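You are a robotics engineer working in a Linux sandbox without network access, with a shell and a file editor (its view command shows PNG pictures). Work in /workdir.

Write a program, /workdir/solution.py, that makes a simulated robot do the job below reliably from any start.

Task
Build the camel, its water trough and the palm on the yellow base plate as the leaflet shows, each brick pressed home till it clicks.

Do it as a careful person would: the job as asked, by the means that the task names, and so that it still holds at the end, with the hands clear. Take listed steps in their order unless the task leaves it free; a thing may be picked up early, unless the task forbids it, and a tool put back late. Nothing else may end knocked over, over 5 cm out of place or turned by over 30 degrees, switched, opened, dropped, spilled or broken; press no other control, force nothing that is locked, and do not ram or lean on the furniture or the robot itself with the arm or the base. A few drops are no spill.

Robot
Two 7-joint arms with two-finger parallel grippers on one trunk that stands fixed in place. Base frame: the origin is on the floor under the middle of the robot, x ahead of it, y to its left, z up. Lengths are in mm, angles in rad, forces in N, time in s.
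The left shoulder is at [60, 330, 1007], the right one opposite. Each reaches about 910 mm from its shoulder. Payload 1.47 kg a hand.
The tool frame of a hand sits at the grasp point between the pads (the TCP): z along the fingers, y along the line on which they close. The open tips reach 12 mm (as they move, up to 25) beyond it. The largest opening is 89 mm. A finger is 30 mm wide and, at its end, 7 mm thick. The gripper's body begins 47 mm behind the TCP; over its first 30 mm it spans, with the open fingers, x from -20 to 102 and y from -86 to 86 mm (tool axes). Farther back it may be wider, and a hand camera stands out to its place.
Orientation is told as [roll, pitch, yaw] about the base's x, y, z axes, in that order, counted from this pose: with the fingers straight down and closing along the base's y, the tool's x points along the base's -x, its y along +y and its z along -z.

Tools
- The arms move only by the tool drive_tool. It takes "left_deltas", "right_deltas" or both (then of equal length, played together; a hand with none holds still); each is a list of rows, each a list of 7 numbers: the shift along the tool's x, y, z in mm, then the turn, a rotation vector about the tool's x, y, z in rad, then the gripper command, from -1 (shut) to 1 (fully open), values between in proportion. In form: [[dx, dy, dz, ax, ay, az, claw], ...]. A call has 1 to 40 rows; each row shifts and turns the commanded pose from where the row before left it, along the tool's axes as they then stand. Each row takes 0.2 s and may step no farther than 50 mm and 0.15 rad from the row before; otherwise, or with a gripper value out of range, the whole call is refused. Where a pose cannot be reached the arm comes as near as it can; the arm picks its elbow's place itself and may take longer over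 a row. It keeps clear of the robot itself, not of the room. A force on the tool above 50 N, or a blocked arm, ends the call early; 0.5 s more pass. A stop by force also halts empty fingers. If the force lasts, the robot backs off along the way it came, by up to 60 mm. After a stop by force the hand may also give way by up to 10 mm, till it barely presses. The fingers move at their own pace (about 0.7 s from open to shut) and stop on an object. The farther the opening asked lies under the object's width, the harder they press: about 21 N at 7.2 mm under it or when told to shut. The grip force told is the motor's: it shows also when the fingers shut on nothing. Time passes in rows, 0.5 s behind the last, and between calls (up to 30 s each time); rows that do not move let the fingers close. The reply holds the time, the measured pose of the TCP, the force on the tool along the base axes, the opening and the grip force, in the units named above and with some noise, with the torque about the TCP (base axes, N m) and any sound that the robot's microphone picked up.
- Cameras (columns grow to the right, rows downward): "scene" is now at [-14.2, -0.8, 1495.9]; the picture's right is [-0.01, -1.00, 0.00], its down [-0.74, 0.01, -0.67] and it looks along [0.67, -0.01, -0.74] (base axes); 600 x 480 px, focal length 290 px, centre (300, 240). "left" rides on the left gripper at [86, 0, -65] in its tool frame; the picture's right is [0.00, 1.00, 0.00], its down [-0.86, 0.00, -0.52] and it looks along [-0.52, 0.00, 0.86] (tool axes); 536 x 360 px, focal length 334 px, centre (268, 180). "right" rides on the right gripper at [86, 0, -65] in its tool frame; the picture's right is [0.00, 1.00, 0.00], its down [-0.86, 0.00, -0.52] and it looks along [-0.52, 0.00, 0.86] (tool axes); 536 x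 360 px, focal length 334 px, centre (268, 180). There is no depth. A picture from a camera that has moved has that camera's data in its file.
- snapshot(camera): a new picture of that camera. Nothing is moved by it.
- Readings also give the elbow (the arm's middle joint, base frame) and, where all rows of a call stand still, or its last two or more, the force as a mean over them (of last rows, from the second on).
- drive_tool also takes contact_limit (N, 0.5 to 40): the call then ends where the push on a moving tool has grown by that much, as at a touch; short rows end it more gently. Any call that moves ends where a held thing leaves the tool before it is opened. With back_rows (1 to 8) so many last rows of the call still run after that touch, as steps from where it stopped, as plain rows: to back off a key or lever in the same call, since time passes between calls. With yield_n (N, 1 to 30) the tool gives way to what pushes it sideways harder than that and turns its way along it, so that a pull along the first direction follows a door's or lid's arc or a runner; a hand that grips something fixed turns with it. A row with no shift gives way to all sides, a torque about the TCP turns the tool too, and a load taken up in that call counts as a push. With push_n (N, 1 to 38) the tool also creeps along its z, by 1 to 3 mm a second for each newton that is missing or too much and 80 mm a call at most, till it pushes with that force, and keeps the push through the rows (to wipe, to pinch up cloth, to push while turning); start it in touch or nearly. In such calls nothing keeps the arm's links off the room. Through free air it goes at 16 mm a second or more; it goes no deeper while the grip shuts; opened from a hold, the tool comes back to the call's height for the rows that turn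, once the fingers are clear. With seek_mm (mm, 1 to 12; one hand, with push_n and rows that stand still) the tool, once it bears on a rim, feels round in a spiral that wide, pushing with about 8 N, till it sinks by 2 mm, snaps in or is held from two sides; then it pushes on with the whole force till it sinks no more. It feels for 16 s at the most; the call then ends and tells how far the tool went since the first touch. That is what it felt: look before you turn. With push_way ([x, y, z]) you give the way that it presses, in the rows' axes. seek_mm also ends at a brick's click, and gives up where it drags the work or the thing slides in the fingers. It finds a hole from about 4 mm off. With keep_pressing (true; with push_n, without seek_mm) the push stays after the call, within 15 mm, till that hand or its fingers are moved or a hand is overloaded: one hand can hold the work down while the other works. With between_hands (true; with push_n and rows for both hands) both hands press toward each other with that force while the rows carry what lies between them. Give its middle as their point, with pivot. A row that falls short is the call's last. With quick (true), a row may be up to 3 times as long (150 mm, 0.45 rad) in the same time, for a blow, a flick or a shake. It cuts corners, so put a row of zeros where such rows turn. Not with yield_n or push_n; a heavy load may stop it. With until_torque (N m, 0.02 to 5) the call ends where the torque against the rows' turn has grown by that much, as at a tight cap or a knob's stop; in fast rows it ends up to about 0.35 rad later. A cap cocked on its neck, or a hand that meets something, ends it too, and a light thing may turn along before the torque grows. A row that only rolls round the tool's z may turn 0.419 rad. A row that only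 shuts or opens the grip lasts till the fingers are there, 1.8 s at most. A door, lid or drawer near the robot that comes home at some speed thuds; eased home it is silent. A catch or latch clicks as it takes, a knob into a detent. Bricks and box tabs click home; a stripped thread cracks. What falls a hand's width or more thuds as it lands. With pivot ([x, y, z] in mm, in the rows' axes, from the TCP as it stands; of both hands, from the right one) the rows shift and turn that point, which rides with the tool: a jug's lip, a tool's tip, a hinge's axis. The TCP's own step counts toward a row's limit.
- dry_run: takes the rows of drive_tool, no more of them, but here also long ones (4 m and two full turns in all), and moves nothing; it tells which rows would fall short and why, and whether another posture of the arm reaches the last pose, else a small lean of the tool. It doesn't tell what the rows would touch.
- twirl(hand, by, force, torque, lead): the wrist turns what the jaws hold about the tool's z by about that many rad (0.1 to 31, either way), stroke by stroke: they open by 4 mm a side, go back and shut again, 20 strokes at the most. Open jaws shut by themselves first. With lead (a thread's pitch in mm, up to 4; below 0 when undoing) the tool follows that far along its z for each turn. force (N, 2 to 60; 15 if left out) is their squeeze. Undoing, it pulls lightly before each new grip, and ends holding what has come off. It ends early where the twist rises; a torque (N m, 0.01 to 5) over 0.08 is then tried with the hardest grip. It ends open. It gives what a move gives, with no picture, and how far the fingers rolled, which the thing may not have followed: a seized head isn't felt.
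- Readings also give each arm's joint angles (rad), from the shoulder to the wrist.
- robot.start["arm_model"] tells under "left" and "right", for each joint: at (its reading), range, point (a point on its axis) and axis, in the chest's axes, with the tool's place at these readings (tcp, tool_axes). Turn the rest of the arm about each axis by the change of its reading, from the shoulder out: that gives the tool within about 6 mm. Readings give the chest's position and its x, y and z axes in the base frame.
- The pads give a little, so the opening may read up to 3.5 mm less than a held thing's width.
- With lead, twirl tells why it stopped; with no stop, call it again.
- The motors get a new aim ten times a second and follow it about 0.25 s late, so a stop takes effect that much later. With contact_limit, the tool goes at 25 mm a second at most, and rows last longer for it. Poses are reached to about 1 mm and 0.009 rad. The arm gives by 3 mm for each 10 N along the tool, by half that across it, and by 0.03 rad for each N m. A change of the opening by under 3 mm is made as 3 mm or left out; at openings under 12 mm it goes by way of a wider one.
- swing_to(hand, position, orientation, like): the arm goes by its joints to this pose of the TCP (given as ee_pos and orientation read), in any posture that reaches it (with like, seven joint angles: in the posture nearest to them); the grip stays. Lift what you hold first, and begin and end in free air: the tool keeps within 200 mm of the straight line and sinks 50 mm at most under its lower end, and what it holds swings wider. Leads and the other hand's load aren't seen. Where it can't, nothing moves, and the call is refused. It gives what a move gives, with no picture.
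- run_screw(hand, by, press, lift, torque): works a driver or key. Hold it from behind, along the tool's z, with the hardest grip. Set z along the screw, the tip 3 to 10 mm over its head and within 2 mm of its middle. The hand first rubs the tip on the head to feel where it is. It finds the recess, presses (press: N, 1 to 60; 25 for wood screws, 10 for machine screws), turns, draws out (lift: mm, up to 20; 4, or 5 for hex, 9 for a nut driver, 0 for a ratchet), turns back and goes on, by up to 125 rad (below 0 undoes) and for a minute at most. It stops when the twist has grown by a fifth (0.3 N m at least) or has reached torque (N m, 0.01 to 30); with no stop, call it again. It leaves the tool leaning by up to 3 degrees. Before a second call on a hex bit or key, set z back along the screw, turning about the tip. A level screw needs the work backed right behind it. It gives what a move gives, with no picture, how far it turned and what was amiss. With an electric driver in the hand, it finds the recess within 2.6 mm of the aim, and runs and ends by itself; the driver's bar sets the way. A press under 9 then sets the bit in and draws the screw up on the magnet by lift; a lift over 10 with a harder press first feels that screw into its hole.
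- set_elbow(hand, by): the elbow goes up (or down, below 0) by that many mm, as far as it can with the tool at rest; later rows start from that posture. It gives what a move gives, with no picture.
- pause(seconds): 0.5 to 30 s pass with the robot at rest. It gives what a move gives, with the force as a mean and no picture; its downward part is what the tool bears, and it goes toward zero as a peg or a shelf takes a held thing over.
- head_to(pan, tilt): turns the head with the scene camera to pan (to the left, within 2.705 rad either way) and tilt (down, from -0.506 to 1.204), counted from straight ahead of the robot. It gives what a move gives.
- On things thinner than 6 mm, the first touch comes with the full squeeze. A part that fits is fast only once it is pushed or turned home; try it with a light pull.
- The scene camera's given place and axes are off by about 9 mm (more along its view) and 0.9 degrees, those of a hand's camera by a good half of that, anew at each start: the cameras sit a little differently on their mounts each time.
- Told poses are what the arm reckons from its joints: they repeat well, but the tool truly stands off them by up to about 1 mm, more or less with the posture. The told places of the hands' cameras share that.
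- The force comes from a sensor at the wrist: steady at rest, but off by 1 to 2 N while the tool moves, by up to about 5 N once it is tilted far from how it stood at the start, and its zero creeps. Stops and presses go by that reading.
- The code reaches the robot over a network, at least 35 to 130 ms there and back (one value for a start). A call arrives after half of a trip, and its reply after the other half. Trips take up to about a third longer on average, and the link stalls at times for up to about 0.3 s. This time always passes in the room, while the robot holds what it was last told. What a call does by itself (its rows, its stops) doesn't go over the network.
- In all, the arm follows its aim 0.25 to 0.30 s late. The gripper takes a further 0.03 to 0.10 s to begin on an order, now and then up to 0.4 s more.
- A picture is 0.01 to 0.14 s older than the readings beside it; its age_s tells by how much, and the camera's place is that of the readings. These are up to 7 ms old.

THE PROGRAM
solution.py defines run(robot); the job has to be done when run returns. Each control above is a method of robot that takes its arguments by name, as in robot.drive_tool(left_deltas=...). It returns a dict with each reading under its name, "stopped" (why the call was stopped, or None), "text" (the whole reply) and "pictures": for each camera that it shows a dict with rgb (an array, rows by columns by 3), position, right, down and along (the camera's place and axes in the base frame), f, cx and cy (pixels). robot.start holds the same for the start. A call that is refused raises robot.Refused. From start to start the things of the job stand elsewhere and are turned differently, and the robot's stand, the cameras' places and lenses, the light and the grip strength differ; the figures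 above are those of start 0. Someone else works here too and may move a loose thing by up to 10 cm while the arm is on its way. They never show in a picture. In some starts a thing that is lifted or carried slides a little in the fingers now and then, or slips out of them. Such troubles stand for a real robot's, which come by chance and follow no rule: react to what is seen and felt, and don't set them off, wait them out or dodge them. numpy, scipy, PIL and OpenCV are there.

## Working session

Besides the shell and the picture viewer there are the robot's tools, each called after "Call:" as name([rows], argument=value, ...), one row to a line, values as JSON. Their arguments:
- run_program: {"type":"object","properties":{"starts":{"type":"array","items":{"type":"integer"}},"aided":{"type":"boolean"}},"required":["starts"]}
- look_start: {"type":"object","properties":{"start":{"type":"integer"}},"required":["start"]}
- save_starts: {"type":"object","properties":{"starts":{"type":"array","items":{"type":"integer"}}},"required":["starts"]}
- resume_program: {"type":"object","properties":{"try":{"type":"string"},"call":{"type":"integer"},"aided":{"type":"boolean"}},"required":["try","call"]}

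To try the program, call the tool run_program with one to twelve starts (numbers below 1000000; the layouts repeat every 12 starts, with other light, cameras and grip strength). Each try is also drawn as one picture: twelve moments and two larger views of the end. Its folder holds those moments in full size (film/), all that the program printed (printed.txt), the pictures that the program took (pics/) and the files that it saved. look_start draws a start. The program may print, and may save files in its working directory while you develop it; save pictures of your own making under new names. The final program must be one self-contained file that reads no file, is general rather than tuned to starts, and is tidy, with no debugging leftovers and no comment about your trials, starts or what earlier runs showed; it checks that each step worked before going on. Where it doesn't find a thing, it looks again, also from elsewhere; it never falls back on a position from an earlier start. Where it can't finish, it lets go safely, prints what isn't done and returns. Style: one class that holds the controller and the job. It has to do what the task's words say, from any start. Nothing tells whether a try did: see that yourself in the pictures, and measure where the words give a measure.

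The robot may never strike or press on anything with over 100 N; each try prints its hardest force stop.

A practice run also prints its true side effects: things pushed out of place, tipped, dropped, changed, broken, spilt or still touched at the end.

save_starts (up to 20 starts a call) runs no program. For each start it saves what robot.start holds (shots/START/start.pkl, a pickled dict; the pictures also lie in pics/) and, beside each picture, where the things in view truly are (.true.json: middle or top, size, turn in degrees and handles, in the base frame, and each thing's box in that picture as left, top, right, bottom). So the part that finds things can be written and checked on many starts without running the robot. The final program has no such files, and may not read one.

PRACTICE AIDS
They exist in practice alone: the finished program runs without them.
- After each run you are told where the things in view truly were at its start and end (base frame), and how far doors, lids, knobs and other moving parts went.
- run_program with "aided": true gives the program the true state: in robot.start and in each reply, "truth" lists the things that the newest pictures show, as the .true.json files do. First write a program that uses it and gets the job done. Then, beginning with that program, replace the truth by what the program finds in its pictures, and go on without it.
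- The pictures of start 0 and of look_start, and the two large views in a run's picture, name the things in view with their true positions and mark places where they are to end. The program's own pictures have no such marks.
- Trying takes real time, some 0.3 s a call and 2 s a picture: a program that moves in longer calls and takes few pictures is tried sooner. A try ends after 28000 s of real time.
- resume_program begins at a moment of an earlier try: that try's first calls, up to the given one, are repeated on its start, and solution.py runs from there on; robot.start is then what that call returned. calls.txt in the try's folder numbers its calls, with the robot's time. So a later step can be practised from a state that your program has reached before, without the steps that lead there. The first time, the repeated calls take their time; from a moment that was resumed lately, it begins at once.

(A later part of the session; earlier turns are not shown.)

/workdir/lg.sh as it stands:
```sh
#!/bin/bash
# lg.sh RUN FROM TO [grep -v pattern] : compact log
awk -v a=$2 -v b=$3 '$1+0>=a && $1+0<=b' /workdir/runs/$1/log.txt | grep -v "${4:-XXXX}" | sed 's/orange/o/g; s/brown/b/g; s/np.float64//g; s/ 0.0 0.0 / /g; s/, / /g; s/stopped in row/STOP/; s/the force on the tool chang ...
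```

Call:
run_program(starts=[0,1,2,3,5,6])

```text
start 0: the program ran to its end; ended at 477 s after 325 calls; force stops 0; side effects: brick camel is still touched; picture: runs/013_start0/film.png
truly, at the start (base frame, mm): yellow base plate middle [703.0, -20.0, 745.0], turned -113.0 degrees; brown two-by-two brick middle [598.0, -106.0, 752.0], turned 91.0 degrees; brown two-by-two brick middle [632.0, -339.0, 752.0], turned -82.0 degrees; blue two-by-two brick middle [586.0, -197.0, 752.0], turned -76.0 degrees; orange two-by-two brick middle [758.0, 145.0, 752.0], turned -107.0 degrees; orange two-by-two brick middle [660.0, -197.0, 752.0], turned 97.0 degrees; orange two-by-eight brick middle [648.0, 274.0, 752.0], turned -97.0 degrees; orange two-by-two sloped brick middle [800.0, -174.0, 752.0], turned -70.0 degrees; red two-by-two brick middle [579.0, 357.0, 752.0], turned 107.0 degrees; orange two-by-two sloped brick middle [557.0, 294.0, 752.0], turned 94.0 degrees; orange two-by-two brick middle [690.0, -311.0, 752.0], turned -87.0 degrees; white two-by-two brick middle [637.0, -399.0, 752.0], turned -102.0 degrees; orange two-by-two brick middle [681.0, 467.0, 752.0], turned -113.0 degrees; orange two-by-three sloped brick middle [645.0, -463.0, 752.0], turned -108.0 degrees; brown two-by-two brick middle [724.0, 312.0, 752.0], turned 78.0 degrees; brown two-by-two brick middle [546.0, -322.0, 752.0], turned -83.0 degrees
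truly, at the end (base frame, mm): yellow base plate middle [459.0, 473.0, 897.0], turned -90.0 degrees; brown two-by-two brick middle [459.0, 553.0, 909.0], turned 90.0 degrees; brown two-by-two brick middle [632.0, -339.0, 752.0], turned -82.0 degrees; blue two-by-two brick middle [460.0, 425.0, 910.0], turned -90.0 degrees; orange two-by-two brick middle [758.0, 145.0, 752.0], turned -107.0 degrees; orange two-by-two brick middle [460.0, 553.0, 929.0], turned 90.0 degrees; orange two-by-eight brick middle [460.0, 505.0, 949.0], turned -90.0 degrees; orange two-by-two sloped brick middle [800.0, -174.0, 752.0], turned -70.0 degrees; red two-by-two brick middle [579.0, 357.0, 752.0], turned 107.0 degrees; orange two-by-two sloped brick middle [557.0, 294.0, 752.0], turned 94.0 degrees; orange two-by-two brick middle [460.0, 489.0, 929.0], turned -180.0 degrees; white two-by-two brick middle [637.0, -399.0, 752.0], turned -102.0 degrees; orange two-by-two brick middle [681.0, 467.0, 752.0], turned -113.0 degrees; orange two-by-three sloped brick middle [645.0, -463.0, 752.0], turned -108.0 degrees; brown two-by-two brick middle [724.0, 312.0, 752.0], turned 78.0 degrees; brown two-by-two brick middle [460.0, 489.0, 910.0], turned -90.0 degrees
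Stopped because the base plate is lost. Not built: orange 2x8 brick, orange 2x2 sloped brick, red 2x2 brick, orange 2x2 sloped brick, white 2x2 brick, orange 2x2 brick, orange 2x2 brick, orange 2x3 sloped brick, brown 2x2 brick, brown 2x2 brick, brown 2x2 brick, brown 2x2 brick, green 2x4 brick, green 2x4 brick, green 2x2 brick.
built 5 calls 325 clock 477.4 cpu 65

start 1: the program ran to its end; ended at 1053 s after 746 calls; force stops 1, the hardest at 50 N; side effects: brick camel is still touched; picture: runs/013_start1/film.png
truly, at the start (base frame, mm): yellow base plate middle [729.0, 21.0, 745.0], turned -96.0 degrees; brown two-by-two brick middle [617.0, -134.0, 752.0], turned 58.0 degrees; brown two-by-two brick middle [782.0, -197.0, 752.0], turned -60.0 degrees; blue two-by-two brick middle [599.0, -214.0, 752.0], turned -72.0 degrees; orange two-by-two brick middle [727.0, 248.0, 752.0], turned -92.0 degrees; orange two-by-two brick middle [804.0, -287.0, 752.0], turned 79.0 degrees; orange two-by-eight brick middle [639.0, 312.0, 752.0], turned -93.0 degrees; orange two-by-two sloped brick middle [700.0, -156.0, 752.0], turned -95.0 degrees; red two-by-two brick middle [545.0, 345.0, 752.0], turned 99.0 degrees; orange two-by-two sloped brick middle [573.0, 232.0, 752.0], turned 103.0 degrees; orange two-by-two brick middle [643.0, -277.0, 752.0], turned -96.0 degrees; white two-by-two brick middle [639.0, -346.0, 752.0], turned -58.0 degrees; orange two-by-two brick middle [639.0, 463.0, 752.0], turned -71.0 degrees; orange two-by-three sloped brick middle [666.0, -460.0, 752.0], turned -77.0 degrees; brown two-by-two brick middle [777.0, 302.0, 752.0], turned 89.0 degrees; brown two-by-two brick middle [545.0, -361.0, 752.0], turned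 -89.0 degrees
truly, at the end (base frame, mm): yellow base plate middle [459.0, 470.0, 899.0], turned -90.0 degrees; brown two-by-two brick middle [458.0, 550.0, 912.0], turned 90.0 degrees; brown two-by-two brick middle [782.0, -197.0, 752.0], turned -60.0 degrees; blue two-by-two brick middle [459.0, 422.0, 911.0], turned 90.0 degrees; orange two-by-two brick middle [459.0, 486.0, 931.0], turned 90.0 degrees; orange two-by-two brick middle [804.0, -287.0, 752.0], turned 79.0 degrees; orange two-by-eight brick middle [459.0, 502.0, 950.0], turned 90.0 degrees; orange two-by-two sloped brick middle [700.0, -156.0, 752.0], turned -95.0 degrees; red two-by-two brick middle [545.0, 345.0, 752.0], turned 99.0 degrees; orange two-by-two sloped brick middle [565.0, 242.0, 752.0], turned 121.0 degrees; orange two-by-two brick middle [459.0, 550.0, 931.0], turned 90.0 degrees; white two-by-two brick middle [639.0, -346.0, 752.0], turned -58.0 degrees; orange two-by-two brick middle [631.0, 479.0, 752.0], turned -93.0 degrees; orange two-by-three sloped brick middle [666.0, -460.0, 752.0], turned -77.0 degrees; brown two-by-two brick middle [756.0, 402.0, 752.0], turned 51.0 degrees; brown two-by-two brick middle [555.0, -357.0, 752.0], turned -89.0 degrees
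Stopped because the orange 2x8 brick can't be put in place. Not built: orange 2x8 brick, orange 2x2 sloped brick, red 2x2 brick, orange 2x2 sloped brick, white 2x2 brick, orange 2x2 brick, orange 2x2 brick, orange 2x3 sloped brick, brown 2x2 brick, brown 2x2 brick, brown 2x2 brick, brown 2x2 brick, green 2x4 brick, green 2x4 brick, green 2x2 brick.
built 5 calls 746 clock 1052.7 cpu 224

start 2: the program ran to its end; ended at 603 s after 425 calls; force stops 0; side effects: none; picture: runs/013_start2/film.png
truly, at the start (base frame, mm): yellow base plate middle [717.0, -10.0, 745.0], turned -122.0 degrees; brown two-by-two brick middle [651.0, -199.0, 752.0], turned 73.0 degrees; brown two-by-two brick middle [716.0, -377.0, 752.0], turned -67.0 degrees; blue two-by-two brick middle [570.0, -95.0, 752.0], turned -126.0 degrees; orange two-by-two brick middle [718.0, 232.0, 752.0], turned -76.0 degrees; orange two-by-two brick middle [736.0, -288.0, 752.0], turned 82.0 degrees; orange two-by-eight brick middle [773.0, 227.0, 752.0], turned -88.0 degrees; orange two-by-two sloped brick middle [732.0, -217.0, 752.0], turned -73.0 degrees; red two-by-two brick middle [590.0, 353.0, 752.0], turned 94.0 degrees; orange two-by-two sloped brick middle [658.0, 229.0, 752.0], turned 95.0 degrees; orange two-by-two brick middle [551.0, -208.0, 752.0], turned -70.0 degrees; white two-by-two brick middle [667.0, -307.0, 752.0], turned -90.0 degrees; orange two-by-two brick middle [643.0, 360.0, 752.0], turned -105.0 degrees; orange two-by-three sloped brick middle [572.0, -452.0, 752.0], turned -104.0 degrees; brown two-by-two brick middle [666.0, 289.0, 752.0], turned 86.0 degrees; brown two-by-two brick middle [588.0, -365.0, 752.0], turned -104.0 degrees
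truly, at the end (base frame, mm): yellow base plate middle [593.0, 27.0, 745.0], turned -94.0 degrees; brown two-by-two brick middle [598.0, 107.0, 758.0], turned 86.0 degrees; brown two-by-two brick middle [716.0, -377.0, 752.0], turned -67.0 degrees; blue two-by-two brick middle [589.0, -21.0, 758.0], turned -94.0 degrees; orange two-by-two brick middle [718.0, 232.0, 752.0], turned -76.0 degrees; orange two-by-two brick middle [594.0, 43.0, 777.0], turned 86.0 degrees; orange two-by-eight brick middle [595.0, 59.0, 796.0], turned -94.0 degrees; orange two-by-two sloped brick middle [732.0, -217.0, 752.0], turned -73.0 degrees; red two-by-two brick middle [595.0, 59.0, 816.0], turned -4.0 degrees; orange two-by-two sloped brick middle [597.0, 91.0, 816.0], turned -94.0 degrees; orange two-by-two brick middle [598.0, 107.0, 777.0], turned -94.0 degrees; white two-by-two brick middle [667.0, -307.0, 752.0], turned -90.0 degrees; orange two-by-two brick middle [643.0, 360.0, 752.0], turned -105.0 degrees; orange two-by-three sloped brick middle [572.0, -452.0, 752.0], turned -104.0 degrees; brown two-by-two brick middle [666.0, 289.0, 752.0], turned 86.0 degrees; brown two-by-two brick middle [588.0, -365.0, 752.0], turned -104.0 degrees
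Stopped because the red 2x2 brick doesn't click home. Not built: red 2x2 brick, orange 2x2 sloped brick, white 2x2 brick, orange 2x2 brick, orange 2x2 brick, orange 2x3 sloped brick, brown 2x2 brick, brown 2x2 brick, brown 2x2 brick, brown 2x2 brick, green 2x4 brick, green 2x4 brick, green 2x2 brick.
built 7 calls 425 clock 603.1 cpu 104

start 3: the program ran to its end; ended at 372 s after 275 calls; force stops 0; side effects: brick camel is still touched; brick camel is still touched; picture: runs/013_start3/film.png
truly, at the start (base frame, mm): yellow base plate middle [678.0, -28.0, 745.0], turned -100.0 degrees; brown two-by-two brick middle [655.0, -213.0, 752.0], turned 96.0 degrees; brown two-by-two brick middle [639.0, -329.0, 752.0], turned -82.0 degrees; blue two-by-two brick middle [551.0, -176.0, 752.0], turned -88.0 degrees; orange two-by-two brick middle [764.0, 157.0, 752.0], turned -65.0 degrees; orange two-by-two brick middle [722.0, -275.0, 752.0], turned 83.0 degrees; orange two-by-eight brick middle [777.0, 316.0, 752.0], turned -79.0 degrees; orange two-by-two sloped brick middle [781.0, -230.0, 752.0], turned -124.0 degrees; red two-by-two brick middle [701.0, 413.0, 752.0], turned 125.0 degrees; orange two-by-two sloped brick middle [566.0, 285.0, 752.0], turned 101.0 degrees; orange two-by-two brick middle [635.0, -273.0, 752.0], turned -76.0 degrees; white two-by-two brick middle [646.0, -414.0, 752.0], turned -119.0 degrees; orange two-by-two brick middle [647.0, 363.0, 752.0], turned -93.0 degrees; orange two-by-three sloped brick middle [587.0, -410.0, 752.0], turned -97.0 degrees; brown two-by-two brick middle [673.0, 266.0, 752.0], turned 54.0 degrees; brown two-by-two brick middle [555.0, -350.0, 752.0], turned -73.0 degrees
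truly, at the end (base frame, mm): yellow base plate middle [460.0, 463.0, 919.0], turned -90.0 degrees; brown two-by-two brick middle [460.0, 481.0, 929.0], turned 90.0 degrees; brown two-by-two brick middle [639.0, -329.0, 752.0], turned -82.0 degrees; blue two-by-two brick middle [460.0, 418.0, 940.0], turned -90.0 degrees; orange two-by-two brick middle [706.0, 199.0, 752.0], turned -82.0 degrees; orange two-by-two brick middle [461.0, 547.0, 938.0], turned 90.0 degrees; orange two-by-eight brick middle [460.0, 503.0, 964.0], turned -90.0 degrees; orange two-by-two sloped brick middle [781.0, -230.0, 752.0], turned -124.0 degrees; red two-by-two brick middle [682.0, 455.0, 752.0], turned 94.0 degrees; orange two-by-two sloped brick middle [566.0, 285.0, 752.0], turned 101.0 degrees; orange two-by-two brick middle [460.0, 484.0, 948.0], turned 180.0 degrees; white two-by-two brick middle [646.0, -414.0, 752.0], turned -119.0 degrees; orange two-by-two brick middle [630.0, 364.0, 752.0], turned -79.0 degrees; orange two-by-three sloped brick middle [587.0, -410.0, 752.0], turned -97.0 degrees; brown two-by-two brick middle [652.0, 270.0, 752.0], turned 84.0 degrees; brown two-by-two brick middle [555.0, -350.0, 752.0], turned -73.0 degrees
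Stopped because the base plate is lost. Not built: orange 2x8 brick, orange 2x2 sloped brick, red 2x2 brick, orange 2x2 sloped brick, white 2x2 brick, orange 2x2 brick, orange 2x2 brick, orange 2x3 sloped brick, brown 2x2 brick, brown 2x2 brick, brown 2x2 brick, brown 2x2 brick, green 2x4 brick, green 2x4 brick, green 2x2 brick.
built 5 calls 275 clock 372.0 cpu 54

start 5: the program ran to its end; ended at 1193 s after 902 calls; force stops 0; side effects: none; picture: runs/013_start5/film.png
truly, at the start (base frame, mm): yellow base plate middle [684.0, 22.0, 745.0], turned -55.0 degrees; brown two-by-two brick middle [717.0, -146.0, 752.0], turned 80.0 degrees; brown two-by-two brick middle [641.0, -211.0, 752.0], turned -69.0 degrees; blue two-by-two brick middle [577.0, -125.0, 752.0], turned -93.0 degrees; orange two-by-two brick middle [719.0, 259.0, 752.0], turned -79.0 degrees; orange two-by-two brick middle [742.0, -272.0, 752.0], turned 97.0 degrees; orange two-by-eight brick middle [653.0, 233.0, 752.0], turned -96.0 degrees; orange two-by-two sloped brick middle [697.0, -216.0, 752.0], turned -83.0 degrees; red two-by-two brick middle [601.0, 340.0, 752.0], turned 83.0 degrees; orange two-by-two sloped brick middle [596.0, 271.0, 752.0], turned 77.0 degrees; orange two-by-two brick middle [651.0, -279.0, 752.0], turned -101.0 degrees; white two-by-two brick middle [702.0, -436.0, 752.0], turned -107.0 degrees; orange two-by-two brick middle [647.0, 444.0, 752.0], turned -101.0 degrees; orange two-by-three sloped brick middle [584.0, -399.0, 752.0], turned -69.0 degrees; brown two-by-two brick middle [783.0, 222.0, 752.0], turned 71.0 degrees; brown two-by-two brick middle [641.0, -334.0, 752.0], turned -71.0 degrees
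truly, at the end (base frame, mm): yellow base plate middle [588.0, 25.0, 745.0], turned -89.0 degrees; brown two-by-two brick middle [587.0, 105.0, 758.0], turned 91.0 degrees; brown two-by-two brick middle [588.0, 41.0, 758.0], turned -179.0 degrees; blue two-by-two brick middle [589.0, -23.0, 758.0], turned -89.0 degrees; orange two-by-two brick middle [588.0, 9.0, 816.0], turned -89.0 degrees; orange two-by-eight brick middle [587.0, 57.0, 797.0], turned -89.0 degrees; orange two-by-two sloped brick middle [588.0, 41.0, 816.0], turned -89.0 degrees; red two-by-two brick middle [587.0, 73.0, 816.0], turned 91.0 degrees; orange two-by-two sloped brick middle [587.0, 105.0, 816.0], turned 91.0 degrees; orange two-by-two brick middle [587.0, 105.0, 777.0], turned -89.0 degrees; white two-by-two brick middle [587.0, 73.0, 835.0], turned -89.0 degrees; orange two-by-two brick middle [588.0, 9.0, 835.0], turned -89.0 degrees; orange two-by-three sloped brick middle [588.0, 1.0, 854.0], turned -89.0 degrees; brown two-by-two brick middle [589.0, -71.0, 797.0], turned -89.0 degrees; brown two-by-two brick middle [589.0, -71.0, 758.0], turned -89.0 degrees; brown two-by-two brick middle [589.0, -71.0, 777.0], turned 91.0 degrees
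The orange 2x2 sloped brick has slipped out of the left hand; looking for it.
The camel, its trough and the palm are built.
built 20 calls 902 clock 1192.6 cpu 157

start 6: the program ran to its end; ended at 302 s after 211 calls; force stops 0; side effects: none; picture: runs/013_start6/film.png
truly, at the start (base frame, mm): yellow base plate middle [682.0, 25.0, 745.0], turned -121.0 degrees; brown two-by-two brick middle [766.0, -192.0, 752.0], turned 99.0 degrees; brown two-by-two brick middle [643.0, -336.0, 752.0], turned -90.0 degrees; blue two-by-two brick middle [639.0, -216.0, 752.0], turned -97.0 degrees; orange two-by-two brick middle [764.0, 198.0, 752.0], turned -92.0 degrees; orange two-by-two brick middle [701.0, -258.0, 752.0], turned 128.0 degrees; orange two-by-eight brick middle [643.0, 226.0, 752.0], turned -82.0 degrees; orange two-by-two sloped brick middle [622.0, -154.0, 752.0], turned -53.0 degrees; red two-by-two brick middle [697.0, 383.0, 752.0], turned 88.0 degrees; orange two-by-two sloped brick middle [635.0, 340.0, 752.0], turned 74.0 degrees; orange two-by-two brick middle [564.0, -211.0, 752.0], turned -77.0 degrees; white two-by-two brick middle [639.0, -397.0, 752.0], turned -78.0 degrees; orange two-by-two brick middle [643.0, 442.0, 752.0], turned -78.0 degrees; orange two-by-three sloped brick middle [554.0, -406.0, 752.0], turned -95.0 degrees; brown two-by-two brick middle [710.0, 296.0, 752.0], turned 103.0 degrees; brown two-by-two brick middle [579.0, -316.0, 752.0], turned -84.0 degrees
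truly, at the end (base frame, mm): yellow base plate middle [610.0, -2.0, 745.0], turned -119.0 degrees; brown two-by-two brick middle [766.0, -192.0, 752.0], turned 99.0 degrees; brown two-by-two brick middle [643.0, -336.0, 752.0], turned -90.0 degrees; blue two-by-two brick middle [639.0, -216.0, 752.0], turned -97.0 degrees; orange two-by-two brick middle [764.0, 198.0, 752.0], turned -92.0 degrees; orange two-by-two brick middle [701.0, -258.0, 752.0], turned 128.0 degrees; orange two-by-eight brick middle [643.0, 226.0, 752.0], turned -82.0 degrees; orange two-by-two sloped brick middle [622.0, -154.0, 752.0], turned -53.0 degrees; red two-by-two brick middle [697.0, 383.0, 752.0], turned 88.0 degrees; orange two-by-two sloped brick middle [635.0, 340.0, 752.0], turned 74.0 degrees; orange two-by-two brick middle [564.0, -211.0, 752.0], turned -77.0 degrees; white two-by-two brick middle [639.0, -397.0, 752.0], turned -78.0 degrees; orange two-by-two brick middle [643.0, 442.0, 752.0], turned -78.0 degrees; orange two-by-three sloped brick middle [554.0, -406.0, 752.0], turned -95.0 degrees; brown two-by-two brick middle [710.0, 296.0, 752.0], turned 103.0 degrees; brown two-by-two brick middle [579.0, -316.0, 752.0], turned -84.0 degrees
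Stopped because the brown 2x2 brick can't be put in place. Not built: brown 2x2 brick, brown 2x2 brick, blue 2x2 brick, orange 2x2 brick, orange 2x2 brick, orange 2x8 brick, orange 2x2 sloped brick, red 2x2 brick, orange 2x2 sloped brick, white 2x2 brick, orange 2x2 brick, orange 2x2 brick, orange 2x3 sloped brick, brown 2x2 brick, brown 2x2 brick, brown 2x2 brick, brown 2x2 brick, green 2x4 brick, green 2x4 brick, green 2x2 brick.
built 0 calls 211 clock 301.7 cpu 41
```

View /workdir/runs/013_start5/film.png

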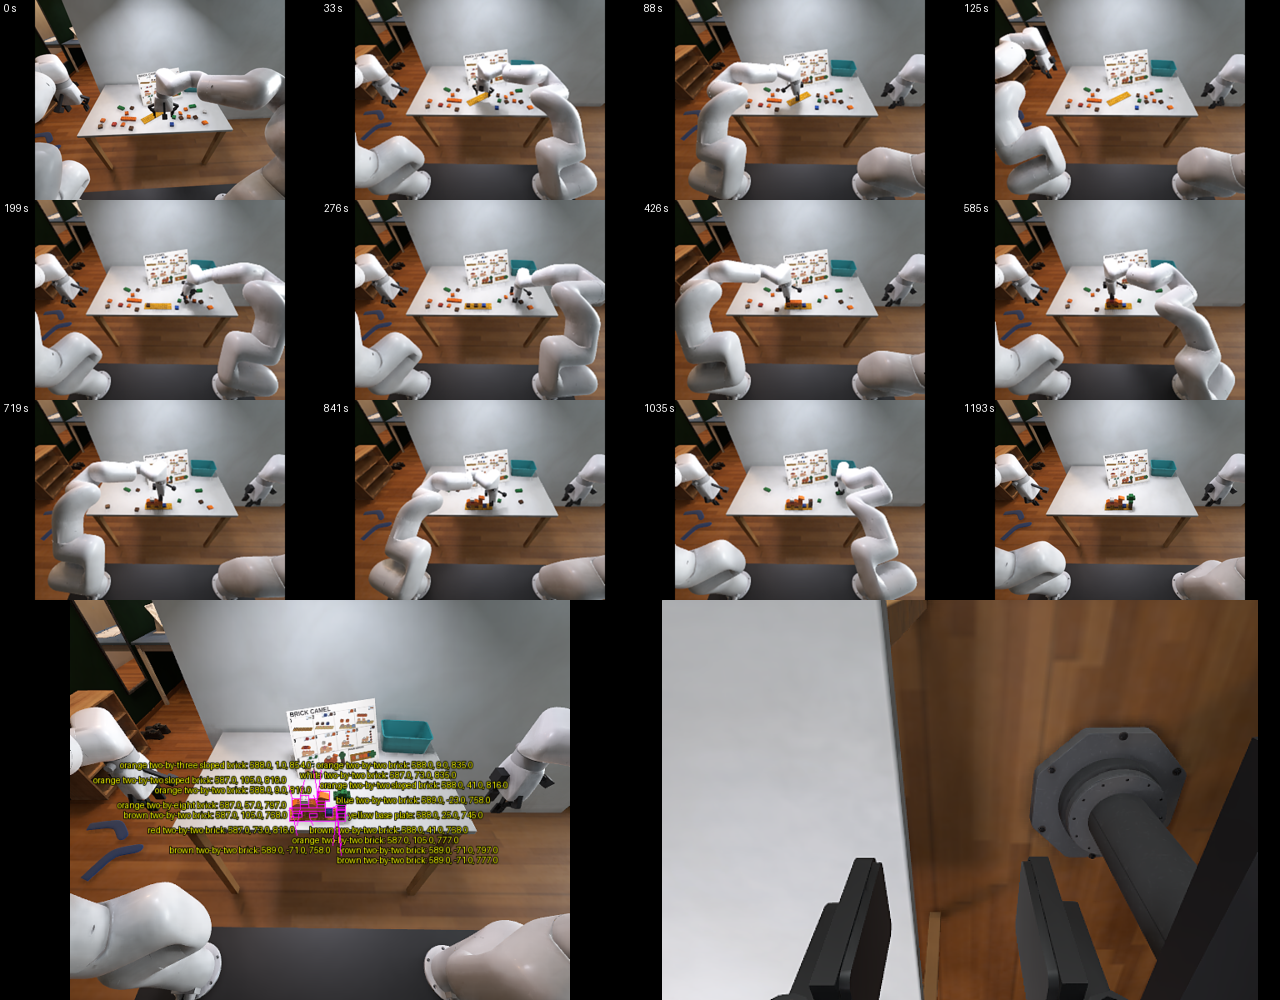

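```bash
cd /workdir; for s in 0 1 3; do echo "== $s"; n=$(grep -n "ADVANCE step 6" runs/013_start$s/log.txt | head -1 | cut -d: -f1); tail -n +$n runs/013_start$s/log.txt | grep -A24 "> line_up" | head -34 | sed 's/orange/o/g; s/, / /g; s/  */ /g' | cut -c1-128; done
```

```text
== 0
 270 405.3 > line_up left way(left <o 2x8 [647.92 273.01 740.16 0.0 0.0 83.1]> grip[16.0 0.0 29.0 180.0 0.0 180.0] cost 0)
 273 408.9 LOOK left [551.1 56.2 832.6 179.6 -0.11 -90.16] J [ 0.56 0.47 -0.06 1.82 0.04 0.86 -1.1 ] [ 213. 238. 1245.]
 273 408.9 hold True [15.69 0.18 29.3 ] change [0.26 0.25 0.36 0.04 -0.24 -0.18] q 0.81
 273 408.9 model True [595.66 12.2 740.02 -0.04 -0.03 -89.55] q 0.78
 273 408.9 < line_up True
 273 408.9 > press left [595.58 60.05 814.03 179.92 -0.27 -89.73]
 274 411.2 . l 4 REL[0.33 0.01 -16.57 -0.04 -0.27 0.08] F [-0.2 0.1 -0.2] M [0.0 -0.05 -0.01] w 31.5 g 21.1 
 275 412.1 . l 1 REL[-0.1 -0.2 -11.07 0.08 -0.27 0.08] F [0.0 0.3 -0.3] M [-0.04 0.0 -0.02] w 31.5 g 20.8 
 276 412.9 . l 1 REL[0.19 -0.1 -8.87 -0.04 -0.27 0.08] F [-0.1 0.2 0.0] M [-0.02 -0.02 -0.02] w 31.5 g 21.1 
 277 413.7 . l 1 REL[-0.22 0.29 -7.17 -0.04 -0.27 0.08] F [-0.2 0.2 0.1] M [-0.02 -0.04 -0.01] w 31.5 g 20.4 
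 278 414.6 . l 1 REL[-0.32 0.29 -5.87 -0.04 -0.27 0.08] F [-0.1 0.3 0.2] M [-0.03 -0.03 -0.02] w 31.5 g 21.1 
 279 415.4 . l 1 REL[0.67 0.29 -4.67 0.08 -0.27 0.08] F [-0.1 0.4 0.3] M [-0.05 -0.02 -0.01] w 31.5 g 21.3 
 280 416.3 . l 1 REL[0.36 0.19 -3.57 0.08 -0.27 0.08] F [0.2 0.3 0.4] M [-0.06 -0.01 -0.03] w 31.5 g 20.9 
 281 417.1 . l 1 REL[0.36 0.19 -3.47 0.08 -0.27 0.08] F [-1.0 0.3 2.6] M [0.02 -0.04 -0.03] w 31.5 g 20.9 
 282 418.1 . l 1 REL[0.16 -0.01 -3.27 0.19 0.13 0.03] F [-0.7 -0.2 6.2] M [0.04 -0.05 0.01] w 31.5 g 20.7 
 283 418.9 . l 1 REL[0.16 -0.01 -3.17 0.19 0.13 0.03] F [-1.2 0.5 10.4] M [0.15 0.01 -0.02] w 31.5 g 21.1 
 284 419.8 . l 1 REL[0.16 0.09 -2.97 0.37 0.24 0.08] F [-1.3 0.4 13.5] M [0.13 0.03 0.03] w 31.5 g 20.9 
 285 420.6 . l 1 REL[0.26 -0.01 -2.87 0.19 0.13 0.08] F [-1.8 0.9 17.8] M [0.04 0.01 0.02] w 31.5 g 21.4 
 286 421.4 . l 1 REL[0.16 0.09 -2.77 0.37 0.13 0.08] F [-0.5 -0.4 18.5] M [0.08 -0.03 0.0] w 31.5 g 21.2 
 287 422.3 . l 1 REL[-0.24 0.19 -2.97 -0.09 0.13 0.08] F [-0.3 0.2 0.8] M [0.03 -0.09 -0.03] w 31.5 g 20.9 
 287 422.3 < press (False 0.50)
 288 423.3 > line_up left way(left <o 2x8 [647.92 273.01 740.16 0.0 0.0 83.1]> grip[16.0 0.0 29.0 180.0 0.0 180.0] cost 0)
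 291 425.4 LOOK left [550.3 57.7 832.5 179.77 -0.29 -89.82] J [ 0.57 0.46 -0.08 1.83 0.05 0.85 -1.1 ] [ 211. 238. 1247.]
 291 425.4 hold True [16.15 0.12 29.29] change [0.4 -0.0 0.03 0.05 0.12 -0.12] q 0.81
 291 425.4 model False [595.66 12.2 740.02 -0.04 -0.03 -89.55] q 0.05
 291 425.4 > find_model left
 294 431.1 LOOK left [594.1 -139.7 1030.5 179.89 -15.01 0.02] J [ 0.91 0.82 -0.31 0.74 0.06 1.4 0.71] [ 226. 143. 1169.]
 294 431.1 > spot_model <view>
 294 431.1 < spot_model False
 297 437.3 LOOK left [443.5 -171.6 1020.4 179.71 0.11 -89.76] J [ 0.93 0.6 -0.03 1.06 0.02 1.49 -0.66] [ 185. 163. 1219.]
 297 437.3 > spot_model <view>
 297 437.3 < spot_model False
 300 442.3 LOOK left [593.9 -30.1 1030.5 179.89 -14.73 0.02] J [ 0.91 0.44 -0.35 1.37 0. 1.14 0.6 ] [ 178. 208. 1251.]
 300 442.3 > spot_model <view>
== 1
 374 556.1 > line_up left way(left <o 2x8 [640.05 310.73 740.26 0.0 0.0 86.89]> grip[-16.0 0.0 29.0 180.0 0.0 0.0] cost 0)
 377 560.0 LOOK left [548.0 -30.3 833.0 -179.94 0.11 88.5] J [ 1.42 0.99 -1.15 1.54 0.94 1.24 1.67] [ 145. 83. 1149.]
 377 560.0 hold True [16.88 0.57 28.72] change [0.49 0.38 -0.31 -0.02 -0.08 0.63] q 0.82
 377 560.0 model True [595.14 14.44 740.28 -0.01 0.01 88.82] q 0.78
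 377 560.0 < line_up True
 377 560.0 > press left [593.76 -34.46 813.78 -179.99 -0.08 89.45]
 378 562.4 . l 4 REL[0.27 -0.86 -16.42 -0.3 -0.08 -0.02] F [0.2 0.7 0.2] M [-0.13 0.03 -0.02] w 31.6 g 27.9 
 379 563.2 . l 1 REL[0.47 -0.56 -11.82 -0.3 0.04 -0.13] F [0.5 0.7 0.4] M [-0.11 0.08 -0.01] w 31.6 g 28.3 
 380 564.0 . l 1 REL[-0.44 -0.85 -9.42 -0.3 -0.08 -0.02] F [0.1 0.6 0.3] M [-0.11 0.02 -0.02] w 31.6 g 27.9 
 381 564.8 . l 1 REL[0.47 -0.06 -7.92 -0.3 -0.08 -0.02] F [0.2 0.5 0.3] M [-0.09 0.04 -0.01] w 31.6 g 28.4 
 382 565.7 . l 1 REL[0.36 -0.06 -6.32 -0.3 -0.08 -0.02] F [0.3 0.4 0.2] M [-0.07 0.05 -0.01] w 31.6 g 28.5 
 383 566.5 . l 1 REL[0.16 -0.06 -4.92 -0.3 -0.08 -0.02] F [0.1 0.4 0.2] M [-0.06 0.03 0.0] w 31.6 g 27.5 
 384 567.3 . l 1 REL[-0.54 -0.05 -3.92 -0.3 0.04 -0.02] F [0.6 0.5 -0.1] M [-0.07 0.08 0.0] w 31.6 g 28.3 
 385 568.1 . l 1 REL[-0.04 0.04 -3.72 -0.3 -0.08 -0.02] F [0.4 -0.1 1.8] M [-0.11 0.08 0.0] w 31.6 g 27.7 
 386 568.9 . l 1 REL[0.16 0.14 -3.32 -0.13 -0.19 -0.08] F [1.1 -0.6 5.9] M [-0.12 0.06 -0.02] w 31.6 g 28.2 
 387 569.7 . l 1 REL[0.16 0.04 -3.02 -0.24 -0.19 -0.08] F [1.2 -0.8 9.7] M [-0.11 0.04 -0.02] w 31.6 g 27.7 
 388 570.5 . l 1 REL[0.16 -0.06 -3.02 -0.41 -0.19 -0.02] F [2.3 -2.0 12.1] M [-0.1 0.08 0.01] w 31.6 g 28.3 
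 389 571.4 . l 1 REL[0.16 0.04 -2.82 -0.13 -0.08 -0.08] F [2.6 -1.6 15.9] M [-0.17 0.06 0.04] w 31.6 g 28.1 
 390 572.2 . l 1 REL[0.16 0.04 -2.82 -0.19 -0.19 0.04] F [0.7 -0.8 18.8] M [-0.11 0.07 0.02] w 31.6 g 27.8 
 391 573.1 . l 1 REL[0.85 -0.86 -3.02 -0.13 -0.08 -0.08] F [0.8 0.7 1.4] M [-0.07 0.13 -0.02] w 31.6 g 27.7 
 391 573.1 < press (False 0.50)
 392 573.9 > line_up left way(left <o 2x8 [640.05 310.73 740.26 0.0 0.0 86.89]> grip[-16.0 0.0 29.0 180.0 0.0 0.0] cost 0)
 395 576.1 LOOK left [547.6 -30.4 832.0 180.0 -0.11 89.42] J [ 1.42 0.98 -1.13 1.54 0.93 1.23 1.69] [ 145. 84. 1151.]
 395 576.1 hold True [16.86 0.65 28.41] change [-0.03 0.08 -0.3 -0.04 0.02 -0.06] q 0.82
 395 576.1 model False [595.14 14.44 740.28 -0.01 0.01 88.82] q -0.00
 395 576.1 > find_model left
 398 581.5 LOOK left [591.5 -136.8 1031.1 180.0 -15.07 -0.09] J [ 1.15 0.94 -0.98 0.77 0.61 1.46 0.53] [ 203. 116. 1157.]
 398 581.5 > spot_model <view>
 398 581.5 < spot_model False
 401 587.5 LOOK left [443.5 -169.9 1021.2 179.89 0.11 -89.7] J [ 1.32 0.69 -0.72 1.05 0.43 1.54 -0.85] [ 147. 129. 1209.]
 401 587.5 > spot_model <view>
 401 587.5 < spot_model False
 404 592.3 LOOK left [593.8 -28.6 1031.4 -179.94 -15.07 -0.03] J [ 1.41 0.7 -1.17 1.36 0.56 1.23 0.3 ] [ 140. 136. 1218.]
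 404 592.3 > spot_model <view>
== 3
 238 328.3 > line_up left way(left <o 2x8 [776.05 315.69 739.96 0.0 0.0 100.88]> grip[16.0 0.0 29.0 180.0 0.0 180.0] cost 0)
 241 332.7 LOOK left [547.8 43.9 831.9 179.89 -0.29 -90.5] J [ 2.67 -1.18 -1.7 1.72 -1.2 1.39 -0.38] [ 327. 407. 1112.]
 241 332.7 hold True [16.14 0.92 28.6 ] change [0.14 1.01 -0.31 0.1 0.06 -0.16] q 0.78
 241 332.7 model True [592.92 -2.18 739.83 -0.03 -0.01 -90.05] q 0.78
 241 332.7 < line_up True
 241 332.7 > press left [594.02 45.94 813.24 179.87 0.05 -90.21]
 242 335.1 . l 4 REL[-1.08 0.76 -15.86 -0.1 -0.18 0.29] F [0.4 0.4 0.1] M [-0.06 0.05 0.02] w 31.6 g 28.2 
 243 335.9 . l 1 REL[-0.57 0.45 -11.26 -0.1 -0.18 0.29] F [0.3 0.5 0.0] M [-0.07 0.05 0.02] w 31.6 g 27.7 
 244 336.7 . l 1 REL[-0.57 0.45 -8.66 -0.1 -0.18 0.29] F [0.3 0.3 0.2] M [-0.03 0.06 0.02] w 31.6 g 27.8 
 245 337.5 . l 1 REL[-0.47 0.54 -7.66 -0.1 -0.18 0.29] F [0.2 0.4 0.1] M [-0.05 0.04 0.02] w 31.6 g 28.1 
 246 338.3 . l 1 REL[0.63 -0.46 -6.56 -0.1 -0.18 0.29] F [0.2 0.2 0.0] M [-0.03 0.04 0.01] w 31.6 g 27.9 
 247 339.1 . l 1 REL[0.23 -0.37 -4.76 -0.1 -0.18 0.29] F [0.3 0.3 0.1] M [-0.03 0.04 0.02] w 31.6 g 27.7 
 248 339.9 . l 1 REL[0.33 0.03 -3.76 -0.1 -0.18 0.29] F [0.5 0.9 1.6] M [-0.08 0.0 0.03] w 31.6 g 27.5 
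 249 340.7 . l 1 REL[0.03 0.33 -3.46 0.3 0.05 0.29] F [0.5 -0.4 4.6] M [-0.05 0.01 0.01] w 31.6 g 28.3 
 250 341.5 . l 1 REL[-0.07 0.33 -3.36 0.25 0.28 0.3] F [1.8 -0.1 8.5] M [-0.04 -0.03 0.0] w 31.6 g 27.6 
 251 342.3 . l 1 REL[-0.07 0.43 -3.36 0.25 0.28 0.3] F [0.1 1.4 13.3] M [0.07 0.02 0.01] w 31.6 g 27.7 
 252 343.1 . l 1 REL[-1.16 1.14 -3.35 -0.16 0.17 0.29] F [-0.2 0.6 0.9] M [-0.12 0.01 0.0] w 31.6 g 27.7 
 252 343.1 < press (False 0.10)
 253 344.1 > line_up left way(left <o 2x8 [776.05 315.69 739.96 0.0 0.0 100.88]> grip[16.0 0.0 29.0 180.0 0.0 180.0] cost 0)
 256 346.4 LOOK left [548.6 44.5 831.2 179.71 0.0 -90.5] J [ 2.68 -1.19 -1.7 1.72 -1.2 1.4 -0.39] [ 329. 406. 1110.]
 256 346.4 hold True [16.4 0.96 28.66] change [0.25 0.01 0.06 -0.13 0.02 -0.14] q 0.80
 256 346.4 model False [592.92 -2.18 739.83 -0.03 -0.01 -90.05] q -0.00
 256 346.4 > find_model left
 259 350.3 LOOK left [440.0 -75.0 1021.1 179.77 0.0 -90.33] J [ 2.98 -0.94 -1.5 1.48 -0.94 1.68 -0.2 ] [ 299. 316. 1184.]
 259 350.3 > spot_model <view>
 259 350.3 < spot_model False
 260 351.5 . l 4 [440.4 -94.1 1020.9] F [0.2 0.1 0.0] M [0.02 0.03 0.02] w 31.6 g 28.2 OUT OF REACH
 261 352.3 . l 4 [440.6 -93.9 1020.9] F [0.3 0.1 -0.4] M [0.03 0.04 0.02] w 31.6 g 28.2 OUT OF REACH
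 262 353.1 . l 4 [440.6 -93.8 1020.9] F [0.2 0.0 -0.4] M [0.04 0.02 0.02] w 31.6 g 27.7 OUT OF REACH
 263 353.9 . l 4 [440.6 -93.9 1020.9] F [0.0 0.2 -0.2] M [0.02 0.0 0.02] w 31.6 g 27.4 OUT OF REACH
 263 353.9 TRAVEL FAILED left [440.92 -185.78 1020.76 180.0 0.0 -90.0] at [440.6 -93.9 1020.9 179.77 0.0 -90.33] [3.061 -0.873 -
 266 356.2 LOOK left [441.0 -110.8 1030.3 -179.89 -14.9 -89.82] J [ 2.85 -0.93 -1.48 1.61 -0.88 1.37 -0.2 ] [ 298. 346. 1185.]
 266 356.2 > spot_model <view>
 266 356.2 < spot_model False
```

```bash
cd /workdir && n=$(grep -n "ADVANCE step 6" runs/013_start2/log.txt | head -1 | cut -d: -f1); tail -n +$n runs/013_start2/log.txt | grep -v "REL.*g [0-9.]* *$" | sed 's/orange/o/g; s/, / /g; s/  */ /g; s/ J .*//' | cut -c1-128 | grep -v "^ *[0-9]* *[0-9.]* [<>] \(let_go\|pick\)" | head -90
```

```text
 282 392.0 == ADVANCE step 6 o 2x8 brick cpu 57
 282 392.0 > survey right (0 -45 45 90 -90)
 285 397.3 LOOK right [677.7 -127.6 1021.0 180.0 -14.9 0.02]
 288 400.4 LOOK right [677.5 -277.6 1020.4 180.0 -14.9 0.02]
 291 403.7 LOOK right [677.5 -427.6 1020.2 180.0 -14.9 0.02]
 291 403.7 > survey left (0 -45 45 90 -90)
 295 413.1 LOOK left [677.3 133.8 1021.6 179.89 -15.13 0.09]
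 295 413.1 table 15 new ['<o 2x8 [773.49 225.92 740.26 0.0 0.0 92.32]>'] gone [] 2.5s
 298 419.2 LOOK left [677.7 282.0 1020.3 180.0 -14.84 0.09]
 298 419.2 table 15 new [] gone [] 2.4s
 301 424.4 LOOK left [678.2 432.1 1020.3 179.89 -14.9 0.09]
 301 424.4 == ADVANCE step 6 o 2x8 brick cpu 65
 304 430.7 LOOK left [771.9 241.1 813.4 179.71 -0.17 -87.52]
 304 430.7 table 15 new [] gone [] 4.2s
 304 430.7 == ADVANCE step 6 o 2x8 brick cpu 69
 304 430.7 > shift <o 2x8 [773.3 226.57 740.26 0.0 0.0 92.24]>
 307 442.0 LOOK left [771.1 266.0 814.5 -179.89 0.0 92.39]
 307 442.0 table 15 new [] gone [] 2.7s
 312 450.9 > put_down left
 315 453.8 LOOK left [708.9 151.7 814.2 -179.89 0.0 92.39]
 315 453.8 hold True [-40. 0.67 28.61] change [-0.06 0.66 0.15 0.07 -0.24 -0.06] q 0.83
 315 453.8 table 14 new ['<o 2x2 sloped [659.37 212.9 740.26 0.0 0.0 -85.7]>'] gone ['<o 2x2 sloped [658.19 228.81 740.26 0.0 0.
 317 463.6 . l 8 [709.0 151.9 769.5] F [0.1 0.0 0.0] M [-0.01 -0.03 0.0] w 31.6 g 27.7 stopped in row 8 (left hand): the force o
 319 466.1 < shift True
 319 466.1 == ADVANCE step 6 o 2x8 brick cpu 80
 322 472.7 LOOK left [710.3 127.9 814.6 180.0 0.23 -87.3]
 322 472.7 table 15 new [] gone [] 4.3s
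 327 483.1 > line_up left way(left <o 2x8 [710.84 112.05 740.26 0.0 0.0 92.37]> grip[16.0 0.0 29.0 180.0 0.0 180.0] cost 0)
 330 486.2 LOOK left [553.1 59.8 831.6 179.71 0.29 -94.17]
 330 486.2 hold True [15.45 -0.49 28.98] change [-1.63 -0.56 0.41 -0.13 0.34 0.02] q 0.78
 330 486.2 model True [593.98 8.49 740.38 -0.07 -0.14 -94.48] q 0.80
 333 489.3 LOOK left [551.5 56.7 832.4 179.71 0.29 -94.17]
 333 489.3 hold True [15.32 -0.59 28.84] change [-0.13 -0.13 -0.14 -0.06 -0.0 0.01] q 0.78
 333 489.3 model True [594.14 8.43 740.45 -0.08 -0.19 -94.5] q 0.80
 333 489.3 < line_up True
 333 489.3 > press left [597.27 55.72 814.02 -179.89 0.15 -94.46]
 346 501.4 < press (False 0.80)
 348 504.0 > standing_proud left <o 2x8 [-32.0 0.0 44.8 0.0 0.0 0.0]>
 350 505.0 LOOK left [596.7 55.8 861.8 -180.0 0.11 -94.4]
 350 505.0 model True [593.36 7.79 740.69 -0.02 -0.03 -94.49] q 0.26
 350 505.0 < standing_proud 2.43
 350 505.0 > press_from_above left <o 2x8 [-32.0 0.0 44.8 0.0 0.0 0.0]> [-48.0 0.0 73.8 180.0 0.0 0.0]
 352 508.6 . l 6 REL[0.1 -0.06 -21.44 0.02 -0.15 -0.09] F [0.1 0.4 0.2] M [-0.06 0.01 0.0] w 9.2 g 0.1 stopped in row 6 (left ha
 358 513.4 . l 1 REL[-0.38 1.58 -18.44 0.42 0.2 -0.2] F [3.2 -0.8 19.9] M [-0.02 -0.13 -0.02] w 9.6 g 0.7 click 
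 360 515.2 < press_from_above True
 360 515.2 > standing_proud left <o 2x8 [-32.0 0.0 44.8 0.0 0.0 0.0]>
 362 516.3 LOOK left [597.1 56.3 859.2 179.77 0.29 -94.29]
 362 516.3 model True [591.74 8.98 740.49 -0.01 -0.02 -94.27] q 0.30
 362 516.3 < standing_proud -0.23
 362 516.3 == ADVANCE step 7 o 2x2 sloped brick cpu 88
 365 524.1 LOOK left [659.3 215.7 813.5 -179.71 0.11 94.4]
 365 524.1 table 14 new [] gone [] 4.4s
 370 534.5 > line_up left way(left <o 2x2 sloped [659.52 212.82 740.26 0.0 0.0 -85.54]> grip[-2.0 -0.0 29.0 180.0 0.0 180.0] cos
 373 541.8 LOOK left [597.0 84.5 848.3 -180.0 0.0 -94.29]
 373 541.8 hold True [-2.91 -0.48 27.63] change [-1.06 -0.53 -0.02 -0.09 0.25 -0.04] q 0.62
 373 541.8 model True [591.69 9.1 740.69 -0.11 -0.09 -94.27] q 0.63
 373 541.8 < line_up True
 373 541.8 > press left [597.08 86.03 832.19 179.98 0.16 -94.31]
 383 550.8 . l 1 REL[0.06 0.48 0.29 0.13 -0.07 -0.2] F [3.2 -1.2 9.4] M [-0.2 0.0 0.04] w 31.6 g 27.7 click 
 386 552.7 LOOK left [596.4 86.2 831.9 -180.0 0.11 -94.0]
 386 552.7 hold True [-3.17 -0.47 27.66] change [-0.3 -0.0 0.03 -0.03 0.08 0.03] q 0.64
 386 552.7 model True [591.11 8.79 740.92 -0.11 -0.09 -94.2] q 0.66
 386 552.7 PROBE left tool-frame bias [-0.77 0.04 0.54 -0.02 0.13 -0.22] seat-frame [0.71 0.05 -0.54 0.02 0.13 0.22]
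 386 552.7 < press (True 2.90)
 388 555.8 > standing_proud left <o 2x2 sloped [-80.0 0.0 64.0 0.0 0.0 180.0]>
 390 556.8 LOOK left [597.4 86.4 876.1 -180.0 0.11 -94.11]
 390 556.8 model True [591.58 8.63 740.91 -0.13 -0.09 -94.23] q 0.54
 390 556.8 < standing_proud 0.87
 390 556.8 == ADVANCE step 8 red 2x2 brick cpu 95
 393 562.4 LOOK left [589.9 352.3 814.4 180.0 0.11 4.5]
 393 562.4 table 13 new [] gone [] 3.4s
 398 572.0 > line_up left way(left <red 2x2 [589.91 352.27 740.26 0.0 0.0 4.01]> grip[1.0 0.0 29.0 180.0 0.0 0.0] cost 3)
 401 577.2 LOOK left [595.8 54.4 870.6 179.6 -0.11 -93.88]
 401 577.2 hold True [-0.65 -0.4 29.59] change [-0.31 -0.5 0.06 -0.18 -0.13 0.16] q 0.76
 401 577.2 model True [591.85 8.65 740.55 -0.1 -0.15 -94.32] q 0.70
 404 580.6 LOOK left [595.8 54.6 852.7 -179.89 -0.52 -93.88]
 404 580.6 hold True [-0.92 -0.55 29.59] change [-0.3 -0.21 -0.01 -0.13 0.06 0.16] q 0.78
 404 580.6 model True [592.01 8.75 740.66 -0.09 -0.13 -94.22] q 0.77
 404 580.6 < line_up True
 404 580.6 > press left [594.94 55.99 834.14 -179.79 -0.2 -93.9]
 415 590.5 . l 1 REL[-2.28 2.0 0.42 0.07 0.2 -0.19] F [1.3 -1.8 12.4] M [-0.04 -0.03 0.0] w 31.6 g 28.3 click 
 418 592.4 LOOK left [594.0 58.6 833.7 -179.89 -0.23 -93.71]
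 418 592.4 hold True [-1.15 -0.32 29.54] change [-0.21 0.23 -0.05 -0.0 -0.05 0.02] q 0.72
 418 592.4 model False [592.01 8.75 740.66 -0.09 -0.13 -94.22] q 0.25
 418 592.4 PROBE left tool-frame bias [-2.75 1.35 0.37 -0.1 -0.02 -0.17] seat-frame [-2.75 -1.42 -0.39 -0.1 0.02 0.17]
 418 592.4 < press (True 2.30)
 420 595.8 > standing_proud left <red 2x2 [-48.0 0.0 64.0 0.0 0.0 0.0]>
 422 596.9 LOOK left [594.1 59.0 879.4 -179.89 -0.23 -93.71]
 422 596.9 model False [592.01 8.75 740.66 -0.09 -0.13 -94.22] q 0.28
 422 596.9 > standing_proud left <red 2x2 [-48.0 0.0 64.0 0.0 0.0 0.0]>
```

```bash
cd /workdir && ./lg.sh 013_start6 50 100 XXX 170 | sed 's/ J .*//' | head -50
```

```text
 50 107.2 LOOK left [680.9 201.3 1020.7 179.77 0.29 89.59]
 53 111.3 LOOK left [680.4 351.8 1023.5 -179.71 -0.17 89.99]
 53 111.3 table 18 new ['<green 2x4 [818.08 296.34 750.86 70.3]>' '<o 2x2 sloped [635.71 341.22 750.86 74.3]>' '<red 2x2 [697.99 384.03 750.86 -1.95]>' '<white 2x2 [710.4
 56 115.8 LOOK left [680.0 501.6 1023.8 -179.71 -0.29 90.39]
 56 115.8 table 20 new ['<b 2x2 [710.68 297.11 750.86 13.45]>' '<b 2x2 [579.36 459.4 750.86 65.47]>' '<o 2x2 [643.48 442.71 750.86 11.98]>'] gone [] 0.7s
 56 115.8 == ADVANCE step 1 b 2x2 brick cpu 23
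 56 115.8 > pick left <b 2x2 [560.65 208.5 750.86 80.3]> [0.0 0.0 33.0 180.0 0.0 180.0] [0.0 -0.0 33.0 180.0 0.0 180.0]
 59 124.2 LOOK left [559.7 209.1 829.8 -180.0 0.0 -99.9]
 67 133.7 LOOK left [558.8 207.8 829.3 -180.0 0.0 -99.38]
 67 133.7 table 20 new ['<b 2x2 [559.06 208.06 750.86 80.44]>'] gone [] 0.4s
 67 133.7 < pick False
 67 133.7 == ADVANCE step 1 b 2x2 brick cpu 25
 67 133.7 > pick left <b 2x2 [559.06 208.06 750.86 80.44]> [0.0 0.0 33.0 180.0 0.0 180.0] [0.0 -0.0 33.0 180.0 0.0 180.0]
 70 137.2 LOOK left [558.8 207.8 829.3 -180.0 0.0 -99.38]
 78 146.8 LOOK left [559.8 208.4 829.2 -180.0 0.0 -99.38]
 78 146.8 table 20 new ['<b 2x2 [559.82 208.07 750.86 80.42]>'] gone [] 0.2s
 78 146.8 < pick False
 78 146.8 == ADVANCE step 1 b 2x2 brick cpu 26
 78 146.8 > pick left <b 2x2 [559.82 208.07 750.86 80.42]> [0.0 0.0 33.0 180.0 0.0 180.0] [0.0 -0.0 33.0 180.0 0.0 180.0]
 81 149.9 LOOK left [559.8 208.4 829.2 -180.0 0.0 -99.38]
 89 159.2 LOOK left [560.5 207.9 829.4 -180.0 0.0 -99.38]
 89 159.2 table 20 new ['<b 2x2 [560.13 208.04 750.86 80.59]>'] gone [] 0.5s
 89 159.2 < pick False
 89 159.2 == ADVANCE step 1 b 2x2 brick cpu 27
 89 159.2 > pick left <b 2x2 [560.13 208.04 750.86 80.59]> [0.0 0.0 33.0 180.0 0.0 180.0] [0.0 -0.0 33.0 180.0 0.0 180.0]
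 92 162.7 LOOK left [560.4 207.9 829.4 -180.0 -0.11 -99.38]
 100 172.0 LOOK left [560.9 207.6 828.9 -180.0 0.0 -99.38]
 100 172.0 table 20 new ['<b 2x2 [561.02 207.87 750.86 80.6]>'] gone [] 0.2s
 100 172.0 < pick False
 100 172.0 == ADVANCE step 1 b 2x2 brick cpu 29
 100 172.0 > pick left <b 2x2 [561.02 207.87 750.86 80.6]> [0.0 0.0 33.0 180.0 0.0 180.0] [0.0 -0.0 33.0 180.0 0.0 180.0]
```

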